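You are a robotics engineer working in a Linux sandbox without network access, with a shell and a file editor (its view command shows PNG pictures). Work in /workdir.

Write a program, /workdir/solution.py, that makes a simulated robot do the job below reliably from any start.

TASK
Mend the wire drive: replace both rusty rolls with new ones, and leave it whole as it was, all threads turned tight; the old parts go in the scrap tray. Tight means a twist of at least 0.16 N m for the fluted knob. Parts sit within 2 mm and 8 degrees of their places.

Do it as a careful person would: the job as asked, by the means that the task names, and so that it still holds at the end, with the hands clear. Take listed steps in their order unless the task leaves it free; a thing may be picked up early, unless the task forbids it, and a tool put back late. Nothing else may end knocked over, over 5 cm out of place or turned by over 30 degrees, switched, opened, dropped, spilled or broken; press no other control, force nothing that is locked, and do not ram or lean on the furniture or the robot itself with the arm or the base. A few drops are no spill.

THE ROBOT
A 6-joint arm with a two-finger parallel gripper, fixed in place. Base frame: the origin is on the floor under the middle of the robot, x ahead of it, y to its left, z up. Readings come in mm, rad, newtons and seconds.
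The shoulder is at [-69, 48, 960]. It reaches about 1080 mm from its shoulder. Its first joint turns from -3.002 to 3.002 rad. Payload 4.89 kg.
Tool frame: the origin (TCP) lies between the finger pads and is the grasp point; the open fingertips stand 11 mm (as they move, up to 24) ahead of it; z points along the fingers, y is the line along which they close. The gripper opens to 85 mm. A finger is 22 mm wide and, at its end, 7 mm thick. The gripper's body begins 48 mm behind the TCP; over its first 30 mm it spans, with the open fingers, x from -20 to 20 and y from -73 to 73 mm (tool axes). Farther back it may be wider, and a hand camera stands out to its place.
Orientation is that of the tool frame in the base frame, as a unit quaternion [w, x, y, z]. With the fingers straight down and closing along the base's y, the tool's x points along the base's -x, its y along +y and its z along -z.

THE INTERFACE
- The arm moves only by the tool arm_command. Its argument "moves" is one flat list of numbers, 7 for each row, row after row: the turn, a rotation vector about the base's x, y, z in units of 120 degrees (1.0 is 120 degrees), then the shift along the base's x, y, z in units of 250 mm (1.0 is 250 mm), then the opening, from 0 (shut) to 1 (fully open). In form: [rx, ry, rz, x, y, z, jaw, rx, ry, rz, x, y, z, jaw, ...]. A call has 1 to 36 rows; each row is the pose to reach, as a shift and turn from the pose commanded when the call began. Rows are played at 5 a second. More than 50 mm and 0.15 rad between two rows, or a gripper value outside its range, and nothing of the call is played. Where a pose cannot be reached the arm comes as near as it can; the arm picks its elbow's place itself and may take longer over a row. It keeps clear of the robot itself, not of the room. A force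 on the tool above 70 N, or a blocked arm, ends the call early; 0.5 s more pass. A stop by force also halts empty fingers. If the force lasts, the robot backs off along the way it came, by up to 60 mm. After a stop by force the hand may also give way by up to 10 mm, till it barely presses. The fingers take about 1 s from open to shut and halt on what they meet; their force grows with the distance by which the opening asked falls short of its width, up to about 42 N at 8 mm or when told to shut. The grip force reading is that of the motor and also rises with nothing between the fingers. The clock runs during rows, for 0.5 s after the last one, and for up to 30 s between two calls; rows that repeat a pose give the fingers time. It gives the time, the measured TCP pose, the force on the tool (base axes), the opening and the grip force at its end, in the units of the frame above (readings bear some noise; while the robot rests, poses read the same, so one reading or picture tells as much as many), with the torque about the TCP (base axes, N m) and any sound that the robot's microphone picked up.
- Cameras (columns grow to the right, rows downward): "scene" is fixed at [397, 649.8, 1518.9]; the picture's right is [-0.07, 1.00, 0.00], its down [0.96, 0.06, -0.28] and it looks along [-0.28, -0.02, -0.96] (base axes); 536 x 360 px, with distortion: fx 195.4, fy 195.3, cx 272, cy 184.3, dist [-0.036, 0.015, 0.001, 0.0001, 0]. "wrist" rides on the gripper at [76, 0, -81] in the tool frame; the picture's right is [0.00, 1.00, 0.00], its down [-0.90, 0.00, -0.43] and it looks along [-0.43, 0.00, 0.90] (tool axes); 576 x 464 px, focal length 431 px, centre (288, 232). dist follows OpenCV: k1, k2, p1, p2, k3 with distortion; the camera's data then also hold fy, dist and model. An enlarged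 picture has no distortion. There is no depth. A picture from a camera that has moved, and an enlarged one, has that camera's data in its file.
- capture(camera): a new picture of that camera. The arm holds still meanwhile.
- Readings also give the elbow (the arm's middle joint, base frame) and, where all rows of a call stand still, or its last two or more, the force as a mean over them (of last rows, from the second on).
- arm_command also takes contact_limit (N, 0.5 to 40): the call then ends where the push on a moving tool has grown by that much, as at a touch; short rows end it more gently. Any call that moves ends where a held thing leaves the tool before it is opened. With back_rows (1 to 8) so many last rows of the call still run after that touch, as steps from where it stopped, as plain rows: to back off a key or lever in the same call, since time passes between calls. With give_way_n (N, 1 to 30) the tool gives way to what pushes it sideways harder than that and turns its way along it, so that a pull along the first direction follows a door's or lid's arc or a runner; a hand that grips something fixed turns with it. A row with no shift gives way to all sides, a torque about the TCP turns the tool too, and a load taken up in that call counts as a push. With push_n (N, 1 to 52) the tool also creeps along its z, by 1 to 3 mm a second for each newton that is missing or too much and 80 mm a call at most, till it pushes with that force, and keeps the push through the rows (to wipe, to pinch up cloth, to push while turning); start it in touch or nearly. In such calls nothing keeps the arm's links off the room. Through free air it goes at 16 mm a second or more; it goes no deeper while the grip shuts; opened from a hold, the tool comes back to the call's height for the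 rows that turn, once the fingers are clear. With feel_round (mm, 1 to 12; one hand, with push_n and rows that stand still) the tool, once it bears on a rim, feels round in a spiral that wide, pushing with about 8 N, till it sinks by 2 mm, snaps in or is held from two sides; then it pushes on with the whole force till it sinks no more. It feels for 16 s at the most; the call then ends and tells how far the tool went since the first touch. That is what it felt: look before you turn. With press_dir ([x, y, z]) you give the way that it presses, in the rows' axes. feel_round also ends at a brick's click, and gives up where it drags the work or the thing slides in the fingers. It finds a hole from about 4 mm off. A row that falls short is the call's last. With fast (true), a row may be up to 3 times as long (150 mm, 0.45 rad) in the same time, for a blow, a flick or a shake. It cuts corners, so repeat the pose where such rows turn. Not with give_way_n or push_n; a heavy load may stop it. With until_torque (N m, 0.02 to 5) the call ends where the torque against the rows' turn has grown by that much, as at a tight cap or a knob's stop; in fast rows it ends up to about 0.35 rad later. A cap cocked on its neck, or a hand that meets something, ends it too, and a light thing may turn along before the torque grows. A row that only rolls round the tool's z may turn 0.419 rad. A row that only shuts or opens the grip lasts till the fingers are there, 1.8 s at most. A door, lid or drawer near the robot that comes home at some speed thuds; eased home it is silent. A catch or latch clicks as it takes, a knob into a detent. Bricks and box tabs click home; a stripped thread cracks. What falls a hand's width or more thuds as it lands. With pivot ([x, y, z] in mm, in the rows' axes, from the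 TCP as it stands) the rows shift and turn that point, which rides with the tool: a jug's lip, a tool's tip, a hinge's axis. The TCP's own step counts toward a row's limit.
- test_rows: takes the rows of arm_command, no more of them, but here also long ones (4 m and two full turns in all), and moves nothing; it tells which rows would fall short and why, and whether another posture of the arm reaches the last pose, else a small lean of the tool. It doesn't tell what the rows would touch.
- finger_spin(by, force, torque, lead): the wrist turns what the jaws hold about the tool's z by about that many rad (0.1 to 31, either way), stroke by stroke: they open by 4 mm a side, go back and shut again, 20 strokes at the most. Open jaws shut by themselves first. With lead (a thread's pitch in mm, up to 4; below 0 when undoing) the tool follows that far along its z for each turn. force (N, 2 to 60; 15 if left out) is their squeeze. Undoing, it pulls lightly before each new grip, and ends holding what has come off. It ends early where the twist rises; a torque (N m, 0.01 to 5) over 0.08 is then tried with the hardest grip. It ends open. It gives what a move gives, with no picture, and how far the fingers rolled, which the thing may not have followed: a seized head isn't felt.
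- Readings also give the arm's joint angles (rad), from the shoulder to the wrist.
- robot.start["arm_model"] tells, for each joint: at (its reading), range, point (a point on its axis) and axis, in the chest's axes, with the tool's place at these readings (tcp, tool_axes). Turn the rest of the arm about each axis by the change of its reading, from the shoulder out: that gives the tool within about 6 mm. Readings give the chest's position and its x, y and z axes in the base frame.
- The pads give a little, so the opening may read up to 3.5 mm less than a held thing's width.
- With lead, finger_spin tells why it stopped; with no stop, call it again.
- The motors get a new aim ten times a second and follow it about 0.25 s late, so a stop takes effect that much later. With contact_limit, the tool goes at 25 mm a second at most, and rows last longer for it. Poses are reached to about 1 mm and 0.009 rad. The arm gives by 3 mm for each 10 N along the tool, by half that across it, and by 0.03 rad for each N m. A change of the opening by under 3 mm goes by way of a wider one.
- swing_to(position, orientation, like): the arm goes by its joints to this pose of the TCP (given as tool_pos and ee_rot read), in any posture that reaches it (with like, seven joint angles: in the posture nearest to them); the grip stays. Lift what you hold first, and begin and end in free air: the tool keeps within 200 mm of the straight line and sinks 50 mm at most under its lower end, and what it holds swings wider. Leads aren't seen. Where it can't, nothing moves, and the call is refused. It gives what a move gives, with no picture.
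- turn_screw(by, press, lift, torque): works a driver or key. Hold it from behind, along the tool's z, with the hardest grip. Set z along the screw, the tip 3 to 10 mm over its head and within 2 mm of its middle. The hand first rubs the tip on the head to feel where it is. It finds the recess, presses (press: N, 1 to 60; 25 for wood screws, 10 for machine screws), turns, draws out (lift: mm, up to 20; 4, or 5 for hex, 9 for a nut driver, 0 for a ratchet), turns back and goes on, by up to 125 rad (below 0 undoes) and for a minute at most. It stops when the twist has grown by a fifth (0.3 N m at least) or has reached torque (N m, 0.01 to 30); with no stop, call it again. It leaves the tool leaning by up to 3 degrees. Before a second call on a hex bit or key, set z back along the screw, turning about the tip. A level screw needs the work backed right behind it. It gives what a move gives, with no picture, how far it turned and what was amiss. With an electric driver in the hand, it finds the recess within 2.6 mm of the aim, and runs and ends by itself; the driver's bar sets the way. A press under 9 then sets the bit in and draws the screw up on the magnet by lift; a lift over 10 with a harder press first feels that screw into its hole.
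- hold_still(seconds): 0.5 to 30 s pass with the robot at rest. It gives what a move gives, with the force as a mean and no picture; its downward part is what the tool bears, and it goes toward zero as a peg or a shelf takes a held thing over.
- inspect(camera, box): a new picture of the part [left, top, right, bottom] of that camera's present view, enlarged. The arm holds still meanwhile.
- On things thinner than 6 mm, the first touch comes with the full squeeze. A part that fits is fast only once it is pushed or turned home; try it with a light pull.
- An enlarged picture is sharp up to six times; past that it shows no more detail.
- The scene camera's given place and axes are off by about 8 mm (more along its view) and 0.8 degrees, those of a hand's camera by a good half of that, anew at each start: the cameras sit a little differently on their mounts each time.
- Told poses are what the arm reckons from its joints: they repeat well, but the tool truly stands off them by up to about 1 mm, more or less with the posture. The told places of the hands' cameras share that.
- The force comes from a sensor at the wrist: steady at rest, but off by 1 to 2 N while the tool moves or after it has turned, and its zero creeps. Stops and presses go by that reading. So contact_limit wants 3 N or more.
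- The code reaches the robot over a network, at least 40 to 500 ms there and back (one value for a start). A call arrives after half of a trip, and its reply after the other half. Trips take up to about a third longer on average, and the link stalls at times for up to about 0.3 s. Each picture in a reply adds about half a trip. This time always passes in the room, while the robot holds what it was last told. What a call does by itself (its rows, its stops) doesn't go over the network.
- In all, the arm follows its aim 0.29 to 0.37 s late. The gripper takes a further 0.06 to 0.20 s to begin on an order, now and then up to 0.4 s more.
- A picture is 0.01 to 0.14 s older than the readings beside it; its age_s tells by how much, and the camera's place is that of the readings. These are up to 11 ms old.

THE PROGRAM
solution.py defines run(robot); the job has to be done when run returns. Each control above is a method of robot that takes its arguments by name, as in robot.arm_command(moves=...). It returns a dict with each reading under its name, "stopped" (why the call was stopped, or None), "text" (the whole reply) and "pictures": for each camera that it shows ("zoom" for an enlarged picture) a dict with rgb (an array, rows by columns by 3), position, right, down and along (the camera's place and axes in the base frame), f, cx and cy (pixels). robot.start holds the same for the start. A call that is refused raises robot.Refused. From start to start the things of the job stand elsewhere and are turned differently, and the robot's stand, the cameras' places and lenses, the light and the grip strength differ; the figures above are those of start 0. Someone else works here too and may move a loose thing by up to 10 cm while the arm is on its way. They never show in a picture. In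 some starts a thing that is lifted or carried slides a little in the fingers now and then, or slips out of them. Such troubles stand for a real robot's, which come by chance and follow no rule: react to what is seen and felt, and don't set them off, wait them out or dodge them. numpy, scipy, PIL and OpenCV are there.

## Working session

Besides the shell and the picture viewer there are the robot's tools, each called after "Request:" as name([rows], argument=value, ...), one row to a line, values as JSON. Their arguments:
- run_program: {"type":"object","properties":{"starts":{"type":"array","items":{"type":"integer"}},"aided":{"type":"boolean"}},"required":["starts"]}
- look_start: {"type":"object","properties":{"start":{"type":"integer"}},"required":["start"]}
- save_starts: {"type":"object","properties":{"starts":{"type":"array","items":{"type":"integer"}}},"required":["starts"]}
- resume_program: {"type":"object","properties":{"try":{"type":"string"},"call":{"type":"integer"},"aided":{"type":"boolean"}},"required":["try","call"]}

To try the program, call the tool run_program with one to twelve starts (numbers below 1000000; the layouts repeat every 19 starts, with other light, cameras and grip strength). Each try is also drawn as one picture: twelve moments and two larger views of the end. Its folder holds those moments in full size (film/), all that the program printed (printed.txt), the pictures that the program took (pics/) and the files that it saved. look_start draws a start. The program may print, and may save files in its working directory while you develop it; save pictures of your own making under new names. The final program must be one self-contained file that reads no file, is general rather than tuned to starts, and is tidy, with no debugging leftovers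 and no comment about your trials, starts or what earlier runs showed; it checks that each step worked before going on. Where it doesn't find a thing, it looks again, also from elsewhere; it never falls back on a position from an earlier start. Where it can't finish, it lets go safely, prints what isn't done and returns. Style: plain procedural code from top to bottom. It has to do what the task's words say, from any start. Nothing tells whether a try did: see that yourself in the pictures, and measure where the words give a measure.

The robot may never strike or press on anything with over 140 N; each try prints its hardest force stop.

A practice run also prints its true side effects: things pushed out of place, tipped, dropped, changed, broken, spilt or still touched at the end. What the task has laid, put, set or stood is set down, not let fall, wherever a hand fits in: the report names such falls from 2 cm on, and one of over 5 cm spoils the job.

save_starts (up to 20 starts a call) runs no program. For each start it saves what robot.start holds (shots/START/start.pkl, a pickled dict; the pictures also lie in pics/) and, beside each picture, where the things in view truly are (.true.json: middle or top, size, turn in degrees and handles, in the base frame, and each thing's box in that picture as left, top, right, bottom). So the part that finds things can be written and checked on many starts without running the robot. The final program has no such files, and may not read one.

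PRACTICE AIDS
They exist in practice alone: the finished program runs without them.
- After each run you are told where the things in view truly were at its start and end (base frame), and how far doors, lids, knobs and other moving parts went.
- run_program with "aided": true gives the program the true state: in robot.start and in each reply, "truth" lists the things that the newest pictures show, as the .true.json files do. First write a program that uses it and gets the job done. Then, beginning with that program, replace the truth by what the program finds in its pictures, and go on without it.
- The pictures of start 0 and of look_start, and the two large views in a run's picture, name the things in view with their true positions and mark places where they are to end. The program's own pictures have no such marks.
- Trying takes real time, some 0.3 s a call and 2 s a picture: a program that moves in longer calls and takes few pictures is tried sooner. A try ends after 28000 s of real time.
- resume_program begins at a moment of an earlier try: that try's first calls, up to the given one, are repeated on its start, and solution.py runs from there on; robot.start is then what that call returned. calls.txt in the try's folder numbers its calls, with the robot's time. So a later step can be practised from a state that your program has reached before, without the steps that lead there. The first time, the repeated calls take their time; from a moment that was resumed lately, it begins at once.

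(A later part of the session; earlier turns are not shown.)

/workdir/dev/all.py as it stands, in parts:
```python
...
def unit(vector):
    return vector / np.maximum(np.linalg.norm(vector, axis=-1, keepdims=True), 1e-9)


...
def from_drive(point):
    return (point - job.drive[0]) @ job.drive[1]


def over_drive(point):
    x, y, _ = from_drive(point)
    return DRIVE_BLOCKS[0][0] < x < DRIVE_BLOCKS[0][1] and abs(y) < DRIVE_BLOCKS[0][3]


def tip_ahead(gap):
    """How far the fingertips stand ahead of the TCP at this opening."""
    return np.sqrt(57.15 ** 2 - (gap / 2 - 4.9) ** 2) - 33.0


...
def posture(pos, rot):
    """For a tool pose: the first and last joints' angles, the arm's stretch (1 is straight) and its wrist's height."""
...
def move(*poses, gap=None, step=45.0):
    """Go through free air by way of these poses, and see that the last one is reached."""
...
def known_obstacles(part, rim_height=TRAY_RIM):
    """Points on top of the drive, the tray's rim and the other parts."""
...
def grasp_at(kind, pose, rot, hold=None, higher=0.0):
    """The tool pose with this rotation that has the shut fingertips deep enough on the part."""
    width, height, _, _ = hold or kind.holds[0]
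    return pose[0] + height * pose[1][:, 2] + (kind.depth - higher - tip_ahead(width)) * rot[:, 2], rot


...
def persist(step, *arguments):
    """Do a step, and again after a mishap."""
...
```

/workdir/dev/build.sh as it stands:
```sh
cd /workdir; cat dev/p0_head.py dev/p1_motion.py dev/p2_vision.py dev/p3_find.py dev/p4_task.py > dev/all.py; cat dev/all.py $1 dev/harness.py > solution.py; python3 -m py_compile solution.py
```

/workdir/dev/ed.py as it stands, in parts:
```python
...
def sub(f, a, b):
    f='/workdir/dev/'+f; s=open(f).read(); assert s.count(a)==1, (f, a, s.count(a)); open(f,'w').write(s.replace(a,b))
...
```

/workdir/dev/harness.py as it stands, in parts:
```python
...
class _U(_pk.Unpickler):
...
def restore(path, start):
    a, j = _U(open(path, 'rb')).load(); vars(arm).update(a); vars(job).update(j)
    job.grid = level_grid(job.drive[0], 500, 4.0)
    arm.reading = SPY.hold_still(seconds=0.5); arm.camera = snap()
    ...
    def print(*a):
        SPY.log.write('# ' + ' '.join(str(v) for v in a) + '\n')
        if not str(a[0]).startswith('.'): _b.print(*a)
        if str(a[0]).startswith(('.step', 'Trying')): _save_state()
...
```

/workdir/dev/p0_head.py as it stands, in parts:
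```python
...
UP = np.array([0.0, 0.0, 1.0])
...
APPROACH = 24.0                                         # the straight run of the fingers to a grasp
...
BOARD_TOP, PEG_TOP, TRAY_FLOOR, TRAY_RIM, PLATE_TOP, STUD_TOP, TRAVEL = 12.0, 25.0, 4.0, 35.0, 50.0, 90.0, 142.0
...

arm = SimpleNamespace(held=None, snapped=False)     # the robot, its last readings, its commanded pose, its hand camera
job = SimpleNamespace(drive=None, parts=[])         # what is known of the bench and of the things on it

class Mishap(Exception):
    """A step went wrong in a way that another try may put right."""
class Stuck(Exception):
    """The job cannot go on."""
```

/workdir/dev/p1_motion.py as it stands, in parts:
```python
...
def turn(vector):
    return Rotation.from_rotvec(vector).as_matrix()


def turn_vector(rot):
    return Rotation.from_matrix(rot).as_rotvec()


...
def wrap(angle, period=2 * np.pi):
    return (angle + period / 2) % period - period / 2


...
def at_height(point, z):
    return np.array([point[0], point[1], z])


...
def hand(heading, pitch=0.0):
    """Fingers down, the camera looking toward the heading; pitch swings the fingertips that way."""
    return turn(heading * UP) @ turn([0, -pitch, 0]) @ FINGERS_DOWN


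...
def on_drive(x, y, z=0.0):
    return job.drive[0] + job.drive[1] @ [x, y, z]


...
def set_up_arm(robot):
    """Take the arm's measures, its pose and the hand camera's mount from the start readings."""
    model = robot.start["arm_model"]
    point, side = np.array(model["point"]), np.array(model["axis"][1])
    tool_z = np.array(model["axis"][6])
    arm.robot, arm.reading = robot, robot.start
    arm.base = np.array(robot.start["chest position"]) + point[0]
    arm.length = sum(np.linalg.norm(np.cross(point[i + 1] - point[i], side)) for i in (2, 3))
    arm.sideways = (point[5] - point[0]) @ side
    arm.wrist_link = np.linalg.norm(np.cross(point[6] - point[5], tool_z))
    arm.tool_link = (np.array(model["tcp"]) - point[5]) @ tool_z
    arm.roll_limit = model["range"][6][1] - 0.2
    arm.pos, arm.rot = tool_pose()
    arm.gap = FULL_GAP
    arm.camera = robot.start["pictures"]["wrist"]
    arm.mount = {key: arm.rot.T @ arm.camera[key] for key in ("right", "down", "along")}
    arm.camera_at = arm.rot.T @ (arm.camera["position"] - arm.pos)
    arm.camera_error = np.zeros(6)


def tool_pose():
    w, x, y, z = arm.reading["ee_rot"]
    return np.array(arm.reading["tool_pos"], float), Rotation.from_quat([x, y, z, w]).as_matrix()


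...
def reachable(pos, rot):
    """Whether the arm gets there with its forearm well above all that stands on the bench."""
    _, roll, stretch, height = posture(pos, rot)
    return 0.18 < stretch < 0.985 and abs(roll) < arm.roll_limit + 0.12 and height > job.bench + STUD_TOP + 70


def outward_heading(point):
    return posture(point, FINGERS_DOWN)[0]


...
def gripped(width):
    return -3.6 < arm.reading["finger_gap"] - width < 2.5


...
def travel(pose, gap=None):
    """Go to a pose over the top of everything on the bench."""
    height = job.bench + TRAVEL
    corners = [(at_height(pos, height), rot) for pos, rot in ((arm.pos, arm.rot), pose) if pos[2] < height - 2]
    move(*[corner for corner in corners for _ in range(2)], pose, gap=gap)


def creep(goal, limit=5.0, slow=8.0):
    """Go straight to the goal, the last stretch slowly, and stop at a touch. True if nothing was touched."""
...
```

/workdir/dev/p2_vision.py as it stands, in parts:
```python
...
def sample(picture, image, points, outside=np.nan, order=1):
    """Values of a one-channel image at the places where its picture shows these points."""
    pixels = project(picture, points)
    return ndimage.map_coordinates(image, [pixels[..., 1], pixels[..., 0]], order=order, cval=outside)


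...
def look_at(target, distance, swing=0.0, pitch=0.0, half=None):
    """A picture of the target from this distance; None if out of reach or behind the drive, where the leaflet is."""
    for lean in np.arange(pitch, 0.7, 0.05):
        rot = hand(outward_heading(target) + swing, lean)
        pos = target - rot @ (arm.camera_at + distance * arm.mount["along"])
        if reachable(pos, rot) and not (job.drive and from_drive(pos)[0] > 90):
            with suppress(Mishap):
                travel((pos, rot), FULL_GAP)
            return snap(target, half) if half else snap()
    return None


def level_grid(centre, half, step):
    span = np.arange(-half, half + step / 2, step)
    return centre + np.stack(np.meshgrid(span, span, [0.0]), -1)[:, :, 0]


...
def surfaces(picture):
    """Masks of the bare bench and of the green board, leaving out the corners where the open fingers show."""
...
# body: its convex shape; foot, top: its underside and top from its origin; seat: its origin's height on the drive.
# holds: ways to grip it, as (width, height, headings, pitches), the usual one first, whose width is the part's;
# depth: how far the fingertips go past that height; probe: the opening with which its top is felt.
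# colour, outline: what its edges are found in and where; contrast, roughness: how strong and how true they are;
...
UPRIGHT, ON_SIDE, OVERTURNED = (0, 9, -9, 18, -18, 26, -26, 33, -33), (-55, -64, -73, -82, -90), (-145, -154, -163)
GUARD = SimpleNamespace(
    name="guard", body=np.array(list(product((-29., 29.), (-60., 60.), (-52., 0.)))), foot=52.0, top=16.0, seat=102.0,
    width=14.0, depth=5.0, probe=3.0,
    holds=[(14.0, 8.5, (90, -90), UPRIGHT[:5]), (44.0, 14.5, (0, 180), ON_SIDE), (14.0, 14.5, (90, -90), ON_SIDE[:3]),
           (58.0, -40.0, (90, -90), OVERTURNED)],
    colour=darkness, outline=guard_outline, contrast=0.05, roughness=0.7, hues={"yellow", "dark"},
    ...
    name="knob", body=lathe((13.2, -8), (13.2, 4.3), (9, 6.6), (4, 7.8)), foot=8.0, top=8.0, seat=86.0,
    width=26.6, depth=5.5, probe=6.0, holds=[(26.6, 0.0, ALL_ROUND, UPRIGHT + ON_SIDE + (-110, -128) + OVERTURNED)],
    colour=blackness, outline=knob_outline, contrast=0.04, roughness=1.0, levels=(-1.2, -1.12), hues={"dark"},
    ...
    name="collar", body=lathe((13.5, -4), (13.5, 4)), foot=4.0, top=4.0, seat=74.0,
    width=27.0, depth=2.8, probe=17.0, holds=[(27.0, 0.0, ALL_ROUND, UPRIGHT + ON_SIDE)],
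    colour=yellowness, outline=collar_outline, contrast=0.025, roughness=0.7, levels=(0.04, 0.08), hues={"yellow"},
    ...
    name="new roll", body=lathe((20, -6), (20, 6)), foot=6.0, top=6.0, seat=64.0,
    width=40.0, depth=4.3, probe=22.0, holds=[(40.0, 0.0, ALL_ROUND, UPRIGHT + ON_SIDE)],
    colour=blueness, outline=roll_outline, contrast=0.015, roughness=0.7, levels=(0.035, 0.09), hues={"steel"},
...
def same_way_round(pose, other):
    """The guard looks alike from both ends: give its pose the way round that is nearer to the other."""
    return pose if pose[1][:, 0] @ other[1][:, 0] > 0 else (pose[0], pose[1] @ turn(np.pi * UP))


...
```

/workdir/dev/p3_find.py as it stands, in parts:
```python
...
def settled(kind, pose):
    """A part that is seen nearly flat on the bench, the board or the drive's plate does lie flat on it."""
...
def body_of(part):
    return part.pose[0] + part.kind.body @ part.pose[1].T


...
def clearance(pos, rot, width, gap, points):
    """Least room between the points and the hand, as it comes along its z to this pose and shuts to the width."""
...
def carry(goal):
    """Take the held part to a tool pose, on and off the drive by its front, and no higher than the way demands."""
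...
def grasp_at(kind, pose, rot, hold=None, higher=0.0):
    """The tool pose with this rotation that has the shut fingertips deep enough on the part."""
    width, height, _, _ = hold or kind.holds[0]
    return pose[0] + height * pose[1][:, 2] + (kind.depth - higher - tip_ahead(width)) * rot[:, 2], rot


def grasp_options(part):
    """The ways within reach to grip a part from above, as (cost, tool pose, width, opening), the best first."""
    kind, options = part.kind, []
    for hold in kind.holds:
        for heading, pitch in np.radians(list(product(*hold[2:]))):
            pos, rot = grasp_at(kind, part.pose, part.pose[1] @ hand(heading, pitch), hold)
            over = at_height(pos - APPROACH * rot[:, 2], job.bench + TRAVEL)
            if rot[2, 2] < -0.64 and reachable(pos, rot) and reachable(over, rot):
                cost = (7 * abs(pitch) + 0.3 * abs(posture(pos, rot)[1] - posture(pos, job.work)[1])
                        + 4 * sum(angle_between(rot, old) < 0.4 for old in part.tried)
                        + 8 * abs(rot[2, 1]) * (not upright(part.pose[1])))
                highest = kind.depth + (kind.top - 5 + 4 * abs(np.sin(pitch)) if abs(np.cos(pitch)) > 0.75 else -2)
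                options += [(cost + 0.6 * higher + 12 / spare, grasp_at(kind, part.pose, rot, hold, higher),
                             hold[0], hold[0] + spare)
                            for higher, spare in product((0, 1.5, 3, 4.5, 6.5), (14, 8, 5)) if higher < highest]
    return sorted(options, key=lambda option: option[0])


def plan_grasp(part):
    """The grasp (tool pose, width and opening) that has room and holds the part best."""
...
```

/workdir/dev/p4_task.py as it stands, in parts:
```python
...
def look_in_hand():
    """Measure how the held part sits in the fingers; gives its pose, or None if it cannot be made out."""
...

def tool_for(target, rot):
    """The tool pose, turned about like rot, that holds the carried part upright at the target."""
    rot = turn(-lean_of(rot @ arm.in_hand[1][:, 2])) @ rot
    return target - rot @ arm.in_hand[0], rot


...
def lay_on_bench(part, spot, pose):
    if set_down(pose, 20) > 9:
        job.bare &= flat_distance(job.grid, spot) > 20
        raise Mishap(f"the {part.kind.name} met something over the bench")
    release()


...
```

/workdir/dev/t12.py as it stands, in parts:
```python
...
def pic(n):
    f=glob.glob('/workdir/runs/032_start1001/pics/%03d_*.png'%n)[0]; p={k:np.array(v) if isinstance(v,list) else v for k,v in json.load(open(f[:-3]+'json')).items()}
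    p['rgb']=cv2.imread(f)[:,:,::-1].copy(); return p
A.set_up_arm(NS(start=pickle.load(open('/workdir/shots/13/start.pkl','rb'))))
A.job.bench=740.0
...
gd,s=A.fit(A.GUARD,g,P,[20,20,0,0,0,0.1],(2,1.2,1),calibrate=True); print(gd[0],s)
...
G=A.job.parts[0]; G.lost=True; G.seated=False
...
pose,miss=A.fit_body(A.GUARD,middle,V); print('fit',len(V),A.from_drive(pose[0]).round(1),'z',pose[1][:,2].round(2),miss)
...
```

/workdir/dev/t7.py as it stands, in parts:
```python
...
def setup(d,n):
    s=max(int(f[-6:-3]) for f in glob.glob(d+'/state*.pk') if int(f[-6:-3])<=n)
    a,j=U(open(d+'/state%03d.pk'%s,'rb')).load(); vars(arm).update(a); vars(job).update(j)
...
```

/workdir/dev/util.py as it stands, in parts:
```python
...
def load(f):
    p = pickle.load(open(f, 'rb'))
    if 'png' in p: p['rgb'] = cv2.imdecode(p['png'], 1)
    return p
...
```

View /workdir/dev/s.png

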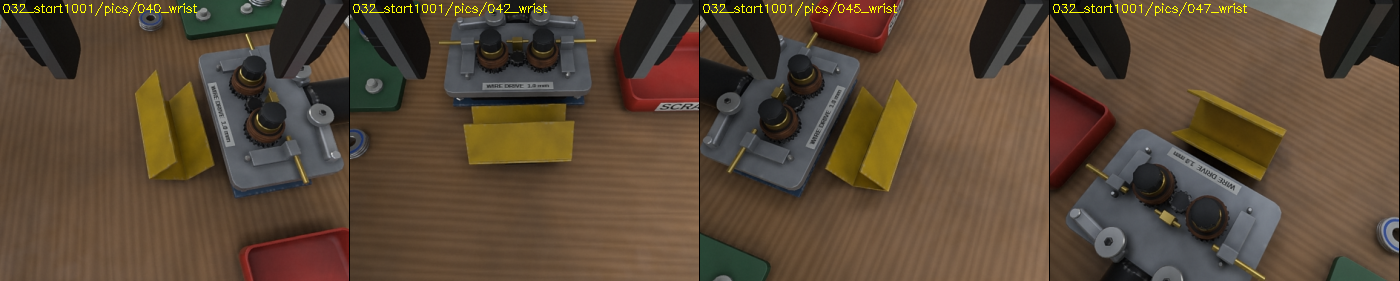

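```bash
cd /workdir && cat runs/0*/log.txt | grep -o "stopped.*" | sed 's/[0-9.]\+/N/g' | cut -c1-60 | sort | uniq -c | sort -rn | head -20; grep -rh "stopped" runs/00*/printed.txt runs/01*/printed.txt | sed 's/[0-9.]\+/N/g' | grep -o "stopped.*" | cut -c1-200 | sort | uniq -c | sort -rn | head; grep -n "def plan_grasp" -A22 dev/p3_find.py; grep -n "def take_from_bench" -A26 dev/p4_task.py; grep -n "def park" -A12 dev/p4_task.py; grep -n "def put_on" -A22 dev/p4_task.py
```

```text
   1097 stopped in row N: the force on the tool changed 
    964 stopped in row N: the force on the tool changed
     67 stopped in row N: it sank and bears again, or is
     60 stopped in row N: the held thing left the tool;
     31 stopped in row N: the held thing left the tool; 
     19 stopped in row N: the torque grew by the amount 
     13 stopped in row N: the torque grew by the amount
     12 stopped in row N: the force on the tool changed by as much a
     10 stopped in row N: it sank and bears again, or is held from t
      3 stopped in row N: the arm was blocked (forearm o
      2 stopped on its way
      1 stopped in row N: the torque grew by the amount asked; the c
      1 stopped in row N: the held thing left the tool; the commande
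      1 stopped in row N: the arm was blocked (forearm 
     12 stopped in row N: the force on the tool changed by as much as was asked; the commanded pose now lies on the r']
     10 stopped in row N: it sank and bears again, or is held from two sides; the commanded pose is now the measured o']
      8 stopped': None} []
      7 stopped in row N: the force on the tool changed by as much as was asked; the commanded pose now lies on the row's line, as far along as the tool got"]
      7 stopped in row N: the force on the tool changed by as much as was asked; the commanded pose now lies on the row's line, as far along as the tool got ["stopped in row N: the force on the tool changed b
      4 stopped in row N: the force on the tool changed by as much as was asked; the commanded pose now lies on the ro']
      2 stopped on its way
      2 stopped in row N: the torque grew by the amount asked; the commanded pose is now the measured one']
      1 stopped', 'text', 'taken', 'truth', 'pictures'])
      1 stopped', 'text', 't', 'tool_pos', 'ee_rot', 'contact_force', 'torque', 'finger_gap', 'grip_force', 'joint angles', 'elbow', "joints allow a turn about the tool's z of", 'chest position', 'chest axes'
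295:def plan_grasp(part):
296-    """The grasp (tool pose, width and opening) that has room and holds the part best."""
297-    centre, tall = part.pose[0], known_obstacles(part)
298-    tall = tall[(flat_distance(tall, centre) > 12) & (flat_distance(tall, centre) < 200)]
299-    points, above = np.vstack([tall, part.near]), tall[tall[:, 2] > body_of(part)[:, 2].max() + 6]
300-    best, best_score = None, -np.inf
301-    for cost, (pos, rot), width, gap in grasp_options(part):
302-        if 5 - cost <= best_score:
303-            break
304-        room = min(clearance(pos, rot, width, gap, points),
305-                   beside(above, body_of(part) - APPROACH * rot[:, 2]).min(initial=99) + 2)
306-        score = min(room, 5) + 2 * min(room - 1, 0) - cost
307-        if score > best_score:
308-            best, best_score = (pos, rot, width, gap), score
309-            note = round(room, 1), round(cost, 1)
310-    if best is None:
311-        raise Stuck(f"the {part.kind.name} lies out of reach")
312-    print(".plan", part.kind.name, *note, best[1][:, 2].round(2), best[2:])
313-    return best
314-
315-
316-def free_spots(part):
317-    """Bare places on the bench in front of the drive where the part can wait, the best first."""
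78:def take_from_bench(part):
79-    """Pick up a loose part."""
80-    if part.lost or part.near is None:
81-        locate(part)
82-    pos, rot, width, gap = plan_grasp(part)
83-    part.tried.append(rot)
84-    part.doubted.append(part.pose[0])
85-    travel((pos - APPROACH * rot[:, 2], rot), gap)
86-    part.lost = True
87-    pose = last_look(part)
88-    if not pose:
89-        raise Mishap(f"the {part.kind.name} is no longer where it was")
90-    pos = pos + pose[0] - part.pose[0]
91-    if creep(pos, limit=4, slow=0) or np.linalg.norm(arm.pos - pos) < 2:
92-        set_gap(0)
93-    if arm.gap or not gripped(width):
94-        set_gap(gap)
95-        move((arm.pos - APPROACH * rot[:, 2], rot))
96-        raise Mishap(f"the {part.kind.name} was not gripped")
97-    note_in_hand(part, (pose[0] + rot[:, 1] * (rot[:, 1] @ (tool_pose()[0] - pose[0])), pose[1]))
98-    part.lost, part.tried, part.doubted = False, [], []
99-    lift_clear(part)
100-
101-
102-def lift_clear(part):
103-    """Lift the held part a little, and draw it out from under whatever overhangs it."""
104-    lifted, tops = arm.pos - 16 * arm.rot[:, 2], known_obstacles(part)
160:def park(part):
161-    """Stand the held part on a bare place of the bench."""
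162-    spot = next((spot for spot in free_spots(part) if reachable(spot + 25 * UP, job.work)), None)
163-    if spot is None:
164-        raise Stuck("there is no room on the bench")
165-    target = spot + part.kind.foot * UP
166-    carry(tool_for(target + 20 * UP, job.work))
167-    look_in_hand()
168-    lay_on_bench(part, spot, tool_for(target, job.work))
169-    part.pose, part.near = (at_height(part.pose[0], target[2]), part.pose[1]), level_grid(spot, 45, 3.0).reshape(-1, 3)
170-
171-
172-def turn_over(part):
259:def put_on(part):
260-    """Lower the held part on to its place on the drive, feeling round for it if it catches, and let go."""
261-    kind, target = part.kind, resting_pose(part)[0]
262-    start = job.bench + STUD_TOP + (12 if kind is GUARD else 8) + kind.foot - target[2]
263-    enough = {GUARD.name: 0.5, KNOB.name: 2.5}.get(kind.name, 1.8)
264-    carry(tool_for(target + start * UP, job.work))
265-    for _ in range(2):
266-        look_in_hand()
267-        pos, rot = tool_for(target, job.work)
268-        arm.snapped = False
269-        if set_down((pos, rot), start) > enough and not arm.snapped:
270-            print(".short", kind.name, round(tool_pose()[0][2] - pos[2], 2))
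271-            play([(arm.pos, arm.rot, arm.gap)] * 2, push_n=10, feel_round=4, press_dir=[0, 0, -1])
272-        print(".short", kind.name, round(tool_pose()[0][2] - pos[2], 2), "snap" * arm.snapped)
273-        if arm.snapped or tool_pose()[0][2] - pos[2] < enough:
274-            release()
275-            part.pose, part.seated = resting_pose(part), True
276-            return
277-        creep(at_height(arm.pos, pos[2] + start + 3), limit=20, slow=0)
278-    park(part)
279-    raise Mishap(f"the {kind.name} does not go on")
280-
281-
```

```bash
cd /workdir/dev && python3 - <<'P'
from ed import *
sub('p0_head.py','''arm = SimpleNamespace(held=None, snapped=False)     # the robot, its last readings, its commanded pose, its hand camera
job = SimpleNamespace(drive=None, parts=[])         # what is known of the bench and of the things on it''',
'''arm = SimpleNamespace(held=None, snapped=False, knocks=0)   # the robot, its readings, commanded pose and hand camera
job = SimpleNamespace(drive=None, parts=[])                 # what is known of the bench and of the things on it''')
sub('p1_motion.py','''        arm.pos, arm.rot = tool_pose()
    return not arm.reading["stopped"]
''','''        arm.pos, arm.rot = tool_pose()
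    if not options and any(word in str(arm.reading["stopped"]) for word in ("force", "blocked")):
        arm.knocks += 1
        if arm.knocks > 1:
            raise Stuck("the arm has run into something again")
    return not arm.reading["stopped"]
''')
sub('p1_motion.py','''    return -3.6 < arm.reading["finger_gap"] - width < 2.5''','''    return max(width - 3.6, width / 4) < arm.reading["finger_gap"] < width + 2.5''')
sub('p2_vision.py','''as (width, height, headings, pitches), the usual one first, whose width is the part's;
# depth: how far the fingertips go past that height;''','''as (width, x, z, headings, pitches), the usual one first, whose width is the part's;
# depth: how far the fingertips go past that point;''')
sub('p2_vision.py','''    holds=[(14.0, 8.5, (90, -90), UPRIGHT[:5]), (44.0, 14.5, (0, 180), ON_SIDE), (14.0, 14.5, (90, -90), ON_SIDE[:3]),
           (58.0, -40.0, (90, -90), OVERTURNED)],''','''    holds=[(14.0, 0, 8.5, (90, -90), UPRIGHT[:5]), (44.0, 0, 14.5, (0, 180), ON_SIDE),
           (14.0, 0, 14.5, (90, -90), ON_SIDE[:3]), (58.0, 0, -40, (90, -90), OVERTURNED),
           (2.5, 28, -42, (90, -90), OVERTURNED + (-180,)), (2.5, -28, -42, (90, -90), OVERTURNED + (-180,))],''')
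sub('p2_vision.py','(26.6, 0.0, ALL','(26.6, 0, 0, ALL')
sub('p2_vision.py','(27.0, 0.0, ALL','(27.0, 0, 0, ALL')
sub('p2_vision.py','(40.0, 0.0, ALL','(40.0, 0, 0, ALL')
sub('p2_vision.py','pose[1][:, 0] @ other[1][:, 0] > 0','pose[1][:, 1] @ other[1][:, 1] > 0')
sub('p3_find.py','''    width, height, _, _ = hold or kind.holds[0]
    return pose[0] + height * pose[1][:, 2] + (''','''    width, x, z, _, _ = hold or kind.holds[0]
    return pose[0] + pose[1] @ [x, 0, z] + (''')
sub('p3_find.py','product(*hold[2:])','product(*hold[3:])')
sub('p3_find.py','''        return None
    return settled(kind, pose), pictures
''','''        return None
    return settled(kind, same_way_round(pose, part.pose)), pictures
''')
sub('p3_find.py','''that has room and holds the part best."""''','''that has most room and holds best, of those that start in free air."""''')
sub('p3_find.py','''        if score > best_score:
            best, best_score = (pos''','''        if score > best_score and clearance(pos - APPROACH * rot[:, 2], rot, gap, gap, tall) > 0:
            best, best_score = (pos''')
sub('p3_find.py','''lies out of reach")''','''lies where the hand cannot get at it")''')
sub('p4_task.py','''    travel((pos - APPROACH * rot[:, 2], rot), gap)
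    part.lost = True
''','''    start = pos - APPROACH * rot[:, 2]
    travel((at_height(start, max(start[2], job.bench + TRAVEL)), rot), gap)
    part.lost = True
    if not creep(start, limit=8, slow=2):
        raise Mishap(f"something is in the way of the {part.kind.name}")
''')
sub('p4_task.py','''(rot[:, 1] @ (tool_pose()[0] - pose[0]))''','''(rot[:, 1] @ (tool_pose()[0] - pos))''')
sub('p4_task.py','''def tool_for(target, rot):''','''def work_hand(place):
    """The tool's rotation for putting the held part here; a guard that is held end for end is turned back."""
    back = turn(np.pi * UP) @ job.work
    end_for_end = arm.held.kind is GUARD and job.work @ arm.in_hand[1][:, 1] @ job.drive[1][:, 1] < 0
    return back if end_for_end and reachable(place, back) else job.work


def tool_for(target, rot):''')
sub('p4_task.py','''    target = spot + part.kind.foot * UP
    carry(tool_for(target + 20 * UP, job.work))
    look_in_hand()
    lay_on_bench(part, spot, tool_for(target, job.work))''','''    target = spot + part.kind.foot * UP
    carry(tool_for(target + 20 * UP, work_hand(target)))
    look_in_hand()
    lay_on_bench(part, spot, tool_for(target, work_hand(target)))''')
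sub('p4_task.py','carry(tool_for(target + start * UP, job.work))','carry(tool_for(target + start * UP, work_hand(target)))')
sub('p4_task.py','pos, rot = tool_for(target, job.work)','pos, rot = tool_for(target, work_hand(target))')
P
cd ..; bash dev/build.sh; cd dev; cat >> t12.py <<'P'
A.job.grid=A.level_grid(A.job.drive[0],500,4.0); A.job.bare=np.zeros(A.job.grid.shape[:2],bool)
for n in (18,21,23):
    q=pic(n); A.job.bare|=A.sample(q,A.ndimage.binary_opening(A.surfaces(q)[0],iterations=2),A.job.grid,0,0)
G.pose=(A.on_drive(-70,0,150),A.job.drive[1]); G.near=None
o=A.outward_heading(gd[0]); A.job.work=A.hand(o+A.wrap(A.turn_vector(gd[1])[2]+np.pi/2-o,np.pi))
K=(A.GUARD,A.KNOB,A.COLLAR,A.ROLL,A.RUSTY)
class PK(pickle.Pickler):
    def persistent_id(self,o):
        if o is A.arm.robot: return 'robot'
        if any(o is k for k in K): return o.name
j=dict(vars(A.job)); j.pop('grid')
PK(open('st1001.pk','wb')).dump(({k:v for k,v in vars(A.arm).items() if k not in ('camera','reading')},j))
P
sed -i 's#shots/13/#shots/1001/#' t12.py
```

```text
(no output)
```

Request:
save_starts(starts=[1001])

```text
shots/1001: start.pkl, pics/000_scene.true.json, pics/000_wrist.true.json
```

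```bash
cd /workdir/dev && python3 t12.py all.py | tail -2; cd ..; cat > dev/x_res.py <<'P'


# ---- development: go on from a resumed moment
import base64 as _b64
def run(robot):
    open('st.pk', 'wb').write(_b64.b64decode(STATE))
    restore('st.pk', robot.start)
    arm.pos, arm.rot = tool_pose(); arm.gap = arm.reading['finger_gap']
    guard = job.parts[0]
    persist(bring, guard, park)
    persist(bring, guard, close_guard)
    move((arm.pos + 100 * UP, arm.rot))
P
python3 -c "
import base64;print('STATE =',base64.b64encode(open('dev/st1001.pk','rb').read()))" >> dev/x_res.py; bash dev/build.sh dev/x_res.py
```

```text
[0.6 0.  0.8] [np.float32(-0.5), np.float32(-0.4), np.float32(-0.5), np.float32(-0.5)]
[-0.8 -0.   0.6] [np.float32(-0.5), np.float32(-0.5), np.float32(-0.5), np.float32(-0.5)]Traceback (most recent call last):
  File "/workdir/dev/t12.py", line 25, in <module>
    G.pose=pose; G.near=A.relief(G,Q); pl=A.plan_grasp(G); print(A.from_drive(pl[0]).round(),pl[1][:,2].round(2),pl[2:],A.clearance(*pl,A.known_obstacles(G)))
                                          ~~~~~~~~~~~~^^^
  File "/workdir/dev/all.py", line 1003, in plan_grasp
    raise Stuck(f"the {part.kind.name} lies where the hand cannot get at it")
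A.Stuck: the guard lies where the hand cannot get at it
Traceback (most recent call last):
  File "<string>", line 2, in <module>
    import base64;print('STATE =',base64.b64encode(open('dev/st1001.pk','rb').read()))
                                                   ~~~~^^^^^^^^^^^^^^^^^^^^^^
FileNotFoundError: [Errno 2] No such file or directory: 'dev/st1001.pk'
```

Request:
resume_program(try="032_start1001", call=28, aided=true)

```text
start 1001: the program crashed; ended at 46 s after 0 calls; force stops 0; side effects: none; picture: runs/034_start1001/film.png
truly, at the start (base frame, mm): new roll middle [636.0, -8.0, 746.0], turned 38.0 degrees; new roll middle [830.0, 2.0, 758.0], turned 8.0 degrees; roll guard middle [735.0, -230.0, 824.0], turned -90.0 degrees; roll scrap top [740.0, -460.0, 744.0], turned -90.0 degrees; scrap tray middle [740.0, -460.0, 757.0], turned -90.0 degrees
truly, at the end (base frame, mm): new roll middle [636.0, -8.0, 746.0], turned 38.0 degrees; brass collar middle [735.0, -198.0, 814.0], turned -90.0 degrees; brass collar middle [735.0, -262.0, 814.0], turned -90.0 degrees; fluted knob middle [735.0, -198.0, 826.0], turned -90.0 degrees; fluted knob middle [735.0, -262.0, 826.0], turned -90.0 degrees; roll guard middle [628.0, -232.0, 771.0], turned -89.0 degrees; rusty roll middle [735.0, -198.0, 804.0], turned -90.0 degrees; rusty roll middle [735.0, -262.0, 804.0], turned -90.0 degrees; roll scrap top [740.0, -460.0, 744.0], turned -90.0 degrees; scrap tray middle [740.0, -460.0, 757.0], turned -90.0 degrees; green roll board middle [798.0, 53.0, 752.0], turned -90.0 degrees; leaflet middle [1068.0, -235.0, 873.0], turned -86.0 degrees
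real 0 s, cpu 0 s
Traceback (most recent call last):
  File "solution.py", line 1532, in run
    _run(SPY)
    ~~~~^^^^^
  File "solution.py", line 1476, in run
    open('st.pk', 'wb').write(_b64.b64decode(STATE))
                                             ^^^^^
NameError: name 'STATE' is not defined
```

```bash
cd /workdir/dev && python3 - <<'P'
import sys
src=open('t12.py').read().split("G.pose=pose;")[0]; sys.argv=['x','all.py']; exec(src)
G.pose=pose; tall=A.known_obstacles(G); print(A.arm.roll_limit)
for hold in A.GUARD.holds[3:]:
    for h in hold[3]:
        for p in hold[4]:
            pos,rot=A.grasp_at(A.GUARD,pose,pose[1]@A.hand(*np.radians([h,p])),hold)
            over=A.at_height(pos-24*rot[:,2],882); g=hold[0]+8
            print(hold[:2],h,p,A.from_drive(pos).round(),rot[:,2].round(2),np.round(A.posture(pos,rot),2)[1:],A.reachable(pos,rot),A.reachable(over,rot),round(A.clearance(pos,rot,hold[0],g,tall),1),round(A.clearance(pos-24*rot[:,2],rot,g,g,tall),1))
P
```

```text
[ 735.96287407 -229.73548826  842.        ] 0.9107142857142857
parts []
[ 635.77502441 -238.06500244  769.        ]
fit 4 [-117.7   -1.9   16.3] z [-0.61 -0.03 -0.79] 0.607530196688181
[-0.6 -0.  -0.8] [np.float64(0.0), np.float64(0.0), np.float64(0.0), np.float64(0.0)]
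[ 0.8  0.  -0.6] [np.float64(0.0), np.float64(0.0), np.float64(0.0), np.float64(0.0)]
[0.6 0.  0.8] [np.float32(-0.5), np.float32(-0.4), np.float32(-0.5), np.float32(-0.5)]
[-0.8 -0.   0.6] [np.float32(-0.5), np.float32(-0.5), np.float32(-0.5), np.float32(-0.5)]
2.85433
(58.0, 0) 90 -145 [-86.  -9.  57.] [-0.52  0.55 -0.65] [-2.09000e+00  9.00000e-01  1.03028e+03] True True -26.2 -22.9
(58.0, 0) 90 -154 [-85.  -7.  58.] [-0.57  0.41 -0.71] [-2.05000e+00  8.90000e-01  1.04064e+03] True True -26.7 -24.0
(58.0, 0) 90 -163 [-85.  -5.  58.] [-0.6   0.27 -0.76] [-2.02000e+00  8.70000e-01  1.04671e+03] True True -25.8 -22.6
(58.0, 0) -90 -145 [-86.   7.  57.] [-0.49 -0.6  -0.64] [1.2100e+00 7.4000e-01 9.9245e+02] True True -26.0 -22.9
(58.0, 0) -90 -154 [-86.   5.  58.] [-0.54 -0.46 -0.7 ] [1.21000e+00 7.70000e-01 1.01281e+03] True True -26.4 -23.5
(58.0, 0) -90 -163 [-85.   3.  58.] [-0.58 -0.32 -0.75] [1.2000e+00 8.0000e-01 1.0286e+03] True True -26.3 -23.4
(2.5, 28) 90 -145 [-60. -11.  45.] [-0.52  0.55 -0.65] [-2.07000e+00  9.30000e-01  1.01796e+03] True True -31.3 -27.5
(2.5, 28) 90 -154 [-59.  -8.  46.] [-0.57  0.41 -0.71] [-2.04000e+00  9.10000e-01  1.02872e+03] True True -30.5 -26.2
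(2.5, 28) 90 -163 [-58.  -6.  47.] [-0.6   0.27 -0.76] [-2.01000e+00  9.00000e-01  1.03512e+03] True True -29.3 -24.8
(2.5, 28) 90 -180 [-58.  -0.  47.] [-0.61 -0.03 -0.79] [-1.96000e+00  8.70000e-01  1.03472e+03] True True -27.0 -21.1
(2.5, 28) -90 -145 [-60.  11.  44.] [-0.49 -0.6  -0.64] [1.2300e+00 7.8000e-01 9.8145e+02] True True -31.1 -27.4
(2.5, 28) -90 -154 [-59.   8.  46.] [-0.54 -0.46 -0.7 ] [1.23000e+00 8.00000e-01 1.00182e+03] True True -30.9 -26.7
(2.5, 28) -90 -163 [-59.   5.  47.] [-0.58 -0.32 -0.75] [1.2200e+00 8.3000e-01 1.0176e+03] True True -29.7 -25.2
(2.5, 28) -90 -180 [-58.  -0.  47.] [-0.61 -0.03 -0.79] [1.18000e+00 8.70000e-01 1.03472e+03] True True -27.0 -21.1
(2.5, -28) 90 -145 [-104.  -12.   79.] [-0.52  0.55 -0.65] [-2.10000e+00  8.80000e-01  1.05255e+03] True True -5.5 -5.4
(2.5, -28) 90 -154 [-103.   -9.   80.] [-0.57  0.41 -0.71] [-2.06000e+00  8.70000e-01  1.06315e+03] True True -10.4 -10.3
(2.5, -28) 90 -163 [-103.   -6.   81.] [-0.6   0.27 -0.76] [-2.03000e+00  8.60000e-01  1.06936e+03] True True -10.3 -10.3
(2.5, -28) 90 -180 [-102.   -1.   82.] [-0.61 -0.03 -0.79] [-1.98000e+00  8.20000e-01  1.06853e+03] True True -1.8 -1.8
(2.5, -28) -90 -145 [-105.   10.   79.] [-0.49 -0.6  -0.64] [1.2000e+00 7.2000e-01 1.0142e+03] True True -3.6 -2.5
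(2.5, -28) -90 -154 [-104.    8.   80.] [-0.54 -0.46 -0.7 ] [1.20000e+00 7.50000e-01 1.03488e+03] True True -9.4 -9.3
(2.5, -28) -90 -163 [-103.    5.   81.] [-0.58 -0.32 -0.75] [1.19000e+00 7.80000e-01 1.05094e+03] True True -9.5 -9.4
(2.5, -28) -90 -180 [-102.   -1.   82.] [-0.61 -0.03 -0.79] [1.16000e+00 8.20000e-01 1.06853e+03] True True -1.8 -1.8
```

```bash
cd /workdir/dev && python3 - <<'P'
from ed import *
sub('p1_motion.py','''    return max(width - 3.6, width / 4) < arm.reading["finger_gap"] < width + 2.5''','''    return -3.6 < arm.reading["finger_gap"] - width < 2.5''')
sub('p2_vision.py','''as (width, x, z, headings, pitches), the usual one first, whose width is the part's;
# depth: how far the fingertips go past that point;''','''as (width, height, headings, pitches), the usual one first, whose width is the part's;
# depth: how far the fingertips go past that height;''')
sub('p2_vision.py','''    holds=[(14.0, 0, 8.5, (90, -90), UPRIGHT[:5]), (44.0, 0, 14.5, (0, 180), ON_SIDE),
           (14.0, 0, 14.5, (90, -90), ON_SIDE[:3]), (58.0, 0, -40, (90, -90), OVERTURNED),
           (2.5, 28, -42, (90, -90), OVERTURNED + (-180,)), (2.5, -28, -42, (90, -90), OVERTURNED + (-180,))],''','''    holds=[(14.0, 8.5, (90, -90), UPRIGHT[:5]), (44.0, 14.5, (0, 180), ON_SIDE), (14.0, 14.5, (90, -90), ON_SIDE[:3]),
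           (58.0, -40.0, (90, -90), OVERTURNED)],''')
sub('p2_vision.py','(26.6, 0, 0, ALL','(26.6, 0.0, ALL')
sub('p2_vision.py','(27.0, 0, 0, ALL','(27.0, 0.0, ALL')
sub('p2_vision.py','(40.0, 0, 0, ALL','(40.0, 0.0, ALL')
sub('p3_find.py','''    width, x, z, _, _ = hold or kind.holds[0]
    return pose[0] + pose[1] @ [x, 0, z] + (''','''    width, height, _, _ = hold or kind.holds[0]
    return pose[0] + height * pose[1][:, 2] + (''')
sub('p3_find.py','product(*hold[3:])','product(*hold[2:])')
sub('p4_task.py','''(rot[:, 1] @ (tool_pose()[0] - pos))''','''(rot[:, 1] @ (tool_pose()[0] - pose[0]))''')
sub('p3_find.py','''    if best is None:
        raise Stuck(f"the {part.kind.name} lies where the hand cannot get at it")
    print(".plan", part.kind.name, *note, best[1][:, 2].round(2), best[2:])''','''    print(".plan", part.kind.name, best and (note, best[1][:, 2].round(2), best[2:]))''')
sub('p3_find.py','''    """The grasp (tool pose, width and opening) that has most room and holds best, of those that start in free air."""''','''    """The grasp (tool pose, width and opening) with the best room and hold; None if none starts in free air."""''')
sub('p4_task.py','''    pos, rot, width, gap = plan_grasp(part)
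''','''    grasp = plan_grasp(part)
    if not grasp:
        part.lost = True
        if part.kind is GUARD and not over_drive(part.pose[0]):
            rake_out(part)
        raise Mishap(f"the {part.kind.name} lay where the hand could not grip it")
    pos, rot, width, gap = grasp
''')
sub('p4_task.py','''def take_from_bench(part):''','''def rake_out(guard):
    """Hook the fingertips behind the upper edge of a toppled guard and draw it toward the open bench."""
    body = body_of(guard)
    edge = body[np.argsort(body[:, 2])[-2:]].mean(0)
    way = unit(at_height(on_drive(-200, np.clip(from_drive(edge)[1], -200, 200)) - edge, 0))
    hook = edge - 22 * way + (tip_ahead(GUARD.probe) - 18) * UP
    travel((at_height(hook, max(hook[2] + 30, job.bench + TRAVEL)), job.work), GUARD.probe)
    creep(hook, limit=4, slow=0)
    creep(arm.pos + 90 * way, limit=10, slow=0)


def take_from_bench(part):''')
P
cd ..; bash dev/build.sh; cd dev; sed -i 's/^G.pose=pose; G.near.*/G.pose=pose; G.near=A.relief(G,Q); print(A.plan_grasp(G))/' t12.py; python3 t12.py all.py | tail -2 && cd .. && python3 -c "
import base64;print('STATE =',base64.b64encode(open('dev/st1001.pk','rb').read()))" >> dev/x_res.py && bash dev/build.sh dev/x_res.py && grep -c "^STATE" solution.py
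cd dev; cat > t13.py <<'P'
import sys; sys.argv=sys.argv[:1]
from t7 import *
n=0
for d in sorted(glob.glob('../runs/02[3-9]_*')+glob.glob('../runs/031_*')):
    try: L=open(d+'/log.txt').read().split('\n')
    except FileNotFoundError: continue
    for i,l in enumerate(L):
        if 'last_look>snap' in l:
            k=int(l.split()[0]); setup(d,k); p=load(d+'/v%03d.pkl'%k); arm.reading=p['reading']; pos,rot=tool_pose(); g=p['reading']['finger_gap']; n+=1
            job.parts=[q for q in job.parts if q.seated]
            c=clearance(pos,rot,g,g,known_obstacles(None))
            if c<=0: print(d[-12:],k,round(c,1),from_drive(pos).round(),L[i-2][:30],'|',[x[:50] for x in L[i:i+7] if 'Trying' in x])
print(n)
P
python3 t13.py
```

```text
.plan guard None
None
1
/023_start12 573 -3.7 [-115.   42.   75.] # .plan guard -6.8 25.5 [ 0.14 | []
s/023_start8 236 -0.7 [ 15.   3. 106.] 234 pick>take_from_bench>trave | ['# Trying again: the collar was not gripped.']
s/023_start8 272 -1.3 [ 14.  -3. 106.] 270 pick>take_from_bench>trave | ['# Trying again: the collar was not gripped.']Traceback (most recent call last):
  File "/workdir/dev/t13.py", line 9, in <module>
    k=int(l.split()[0]); setup(d,k); p=load(d+'/v%03d.pkl'%k); arm.reading=p['reading']; pos,rot=tool_pose(); g=p['reading']['finger_gap']; n+=1
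                         ~~~~~^^^^^
  File "/workdir/dev/t7.py", line 22, in setup
    a,j=U(open(d+'/state%03d.pk'%s,'rb')).load(); vars(arm).update(a); vars(job).update(j)
          ~~~~^^^^^^^^^^^^^^^^^^^^^^^^^^
FileNotFoundError: [Errno 2] No such file or directory: '../runs/024_start2/state077.pk'
```

Request:
resume_program(try="032_start1001", call=28, aided=true)

```text
start 1001: the program ran to its end; ended at 241 s after 101 calls; force stops 0; side effects: none; picture: runs/035_start1001/film.png
truly, at the start (base frame, mm): new roll middle [636.0, -8.0, 746.0], turned 38.0 degrees; new roll middle [830.0, 2.0, 758.0], turned 8.0 degrees; roll guard middle [735.0, -230.0, 824.0], turned -90.0 degrees; roll scrap top [740.0, -460.0, 744.0], turned -90.0 degrees; scrap tray middle [740.0, -460.0, 757.0], turned -90.0 degrees
truly, at the end (base frame, mm): new roll middle [636.0, -8.0, 746.0], turned 38.0 degrees; new roll middle [830.0, 2.0, 758.0], turned 8.0 degrees; roll guard middle [735.0, -230.0, 824.0], turned -89.0 degrees; roll scrap top [740.0, -460.0, 744.0], turned -90.0 degrees; scrap tray middle [740.0, -460.0, 757.0], turned -90.0 degrees; leaflet middle [1068.0, -235.0, 873.0], turned -86.0 degrees; green roll board middle [798.0, 53.0, 752.0], turned -90.0 degrees
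Trying again: the guard lay where the hand could not grip it.
Trying again: the guard had toppled.
Trying again: the guard had toppled.
real 150 s, cpu 9 s
```

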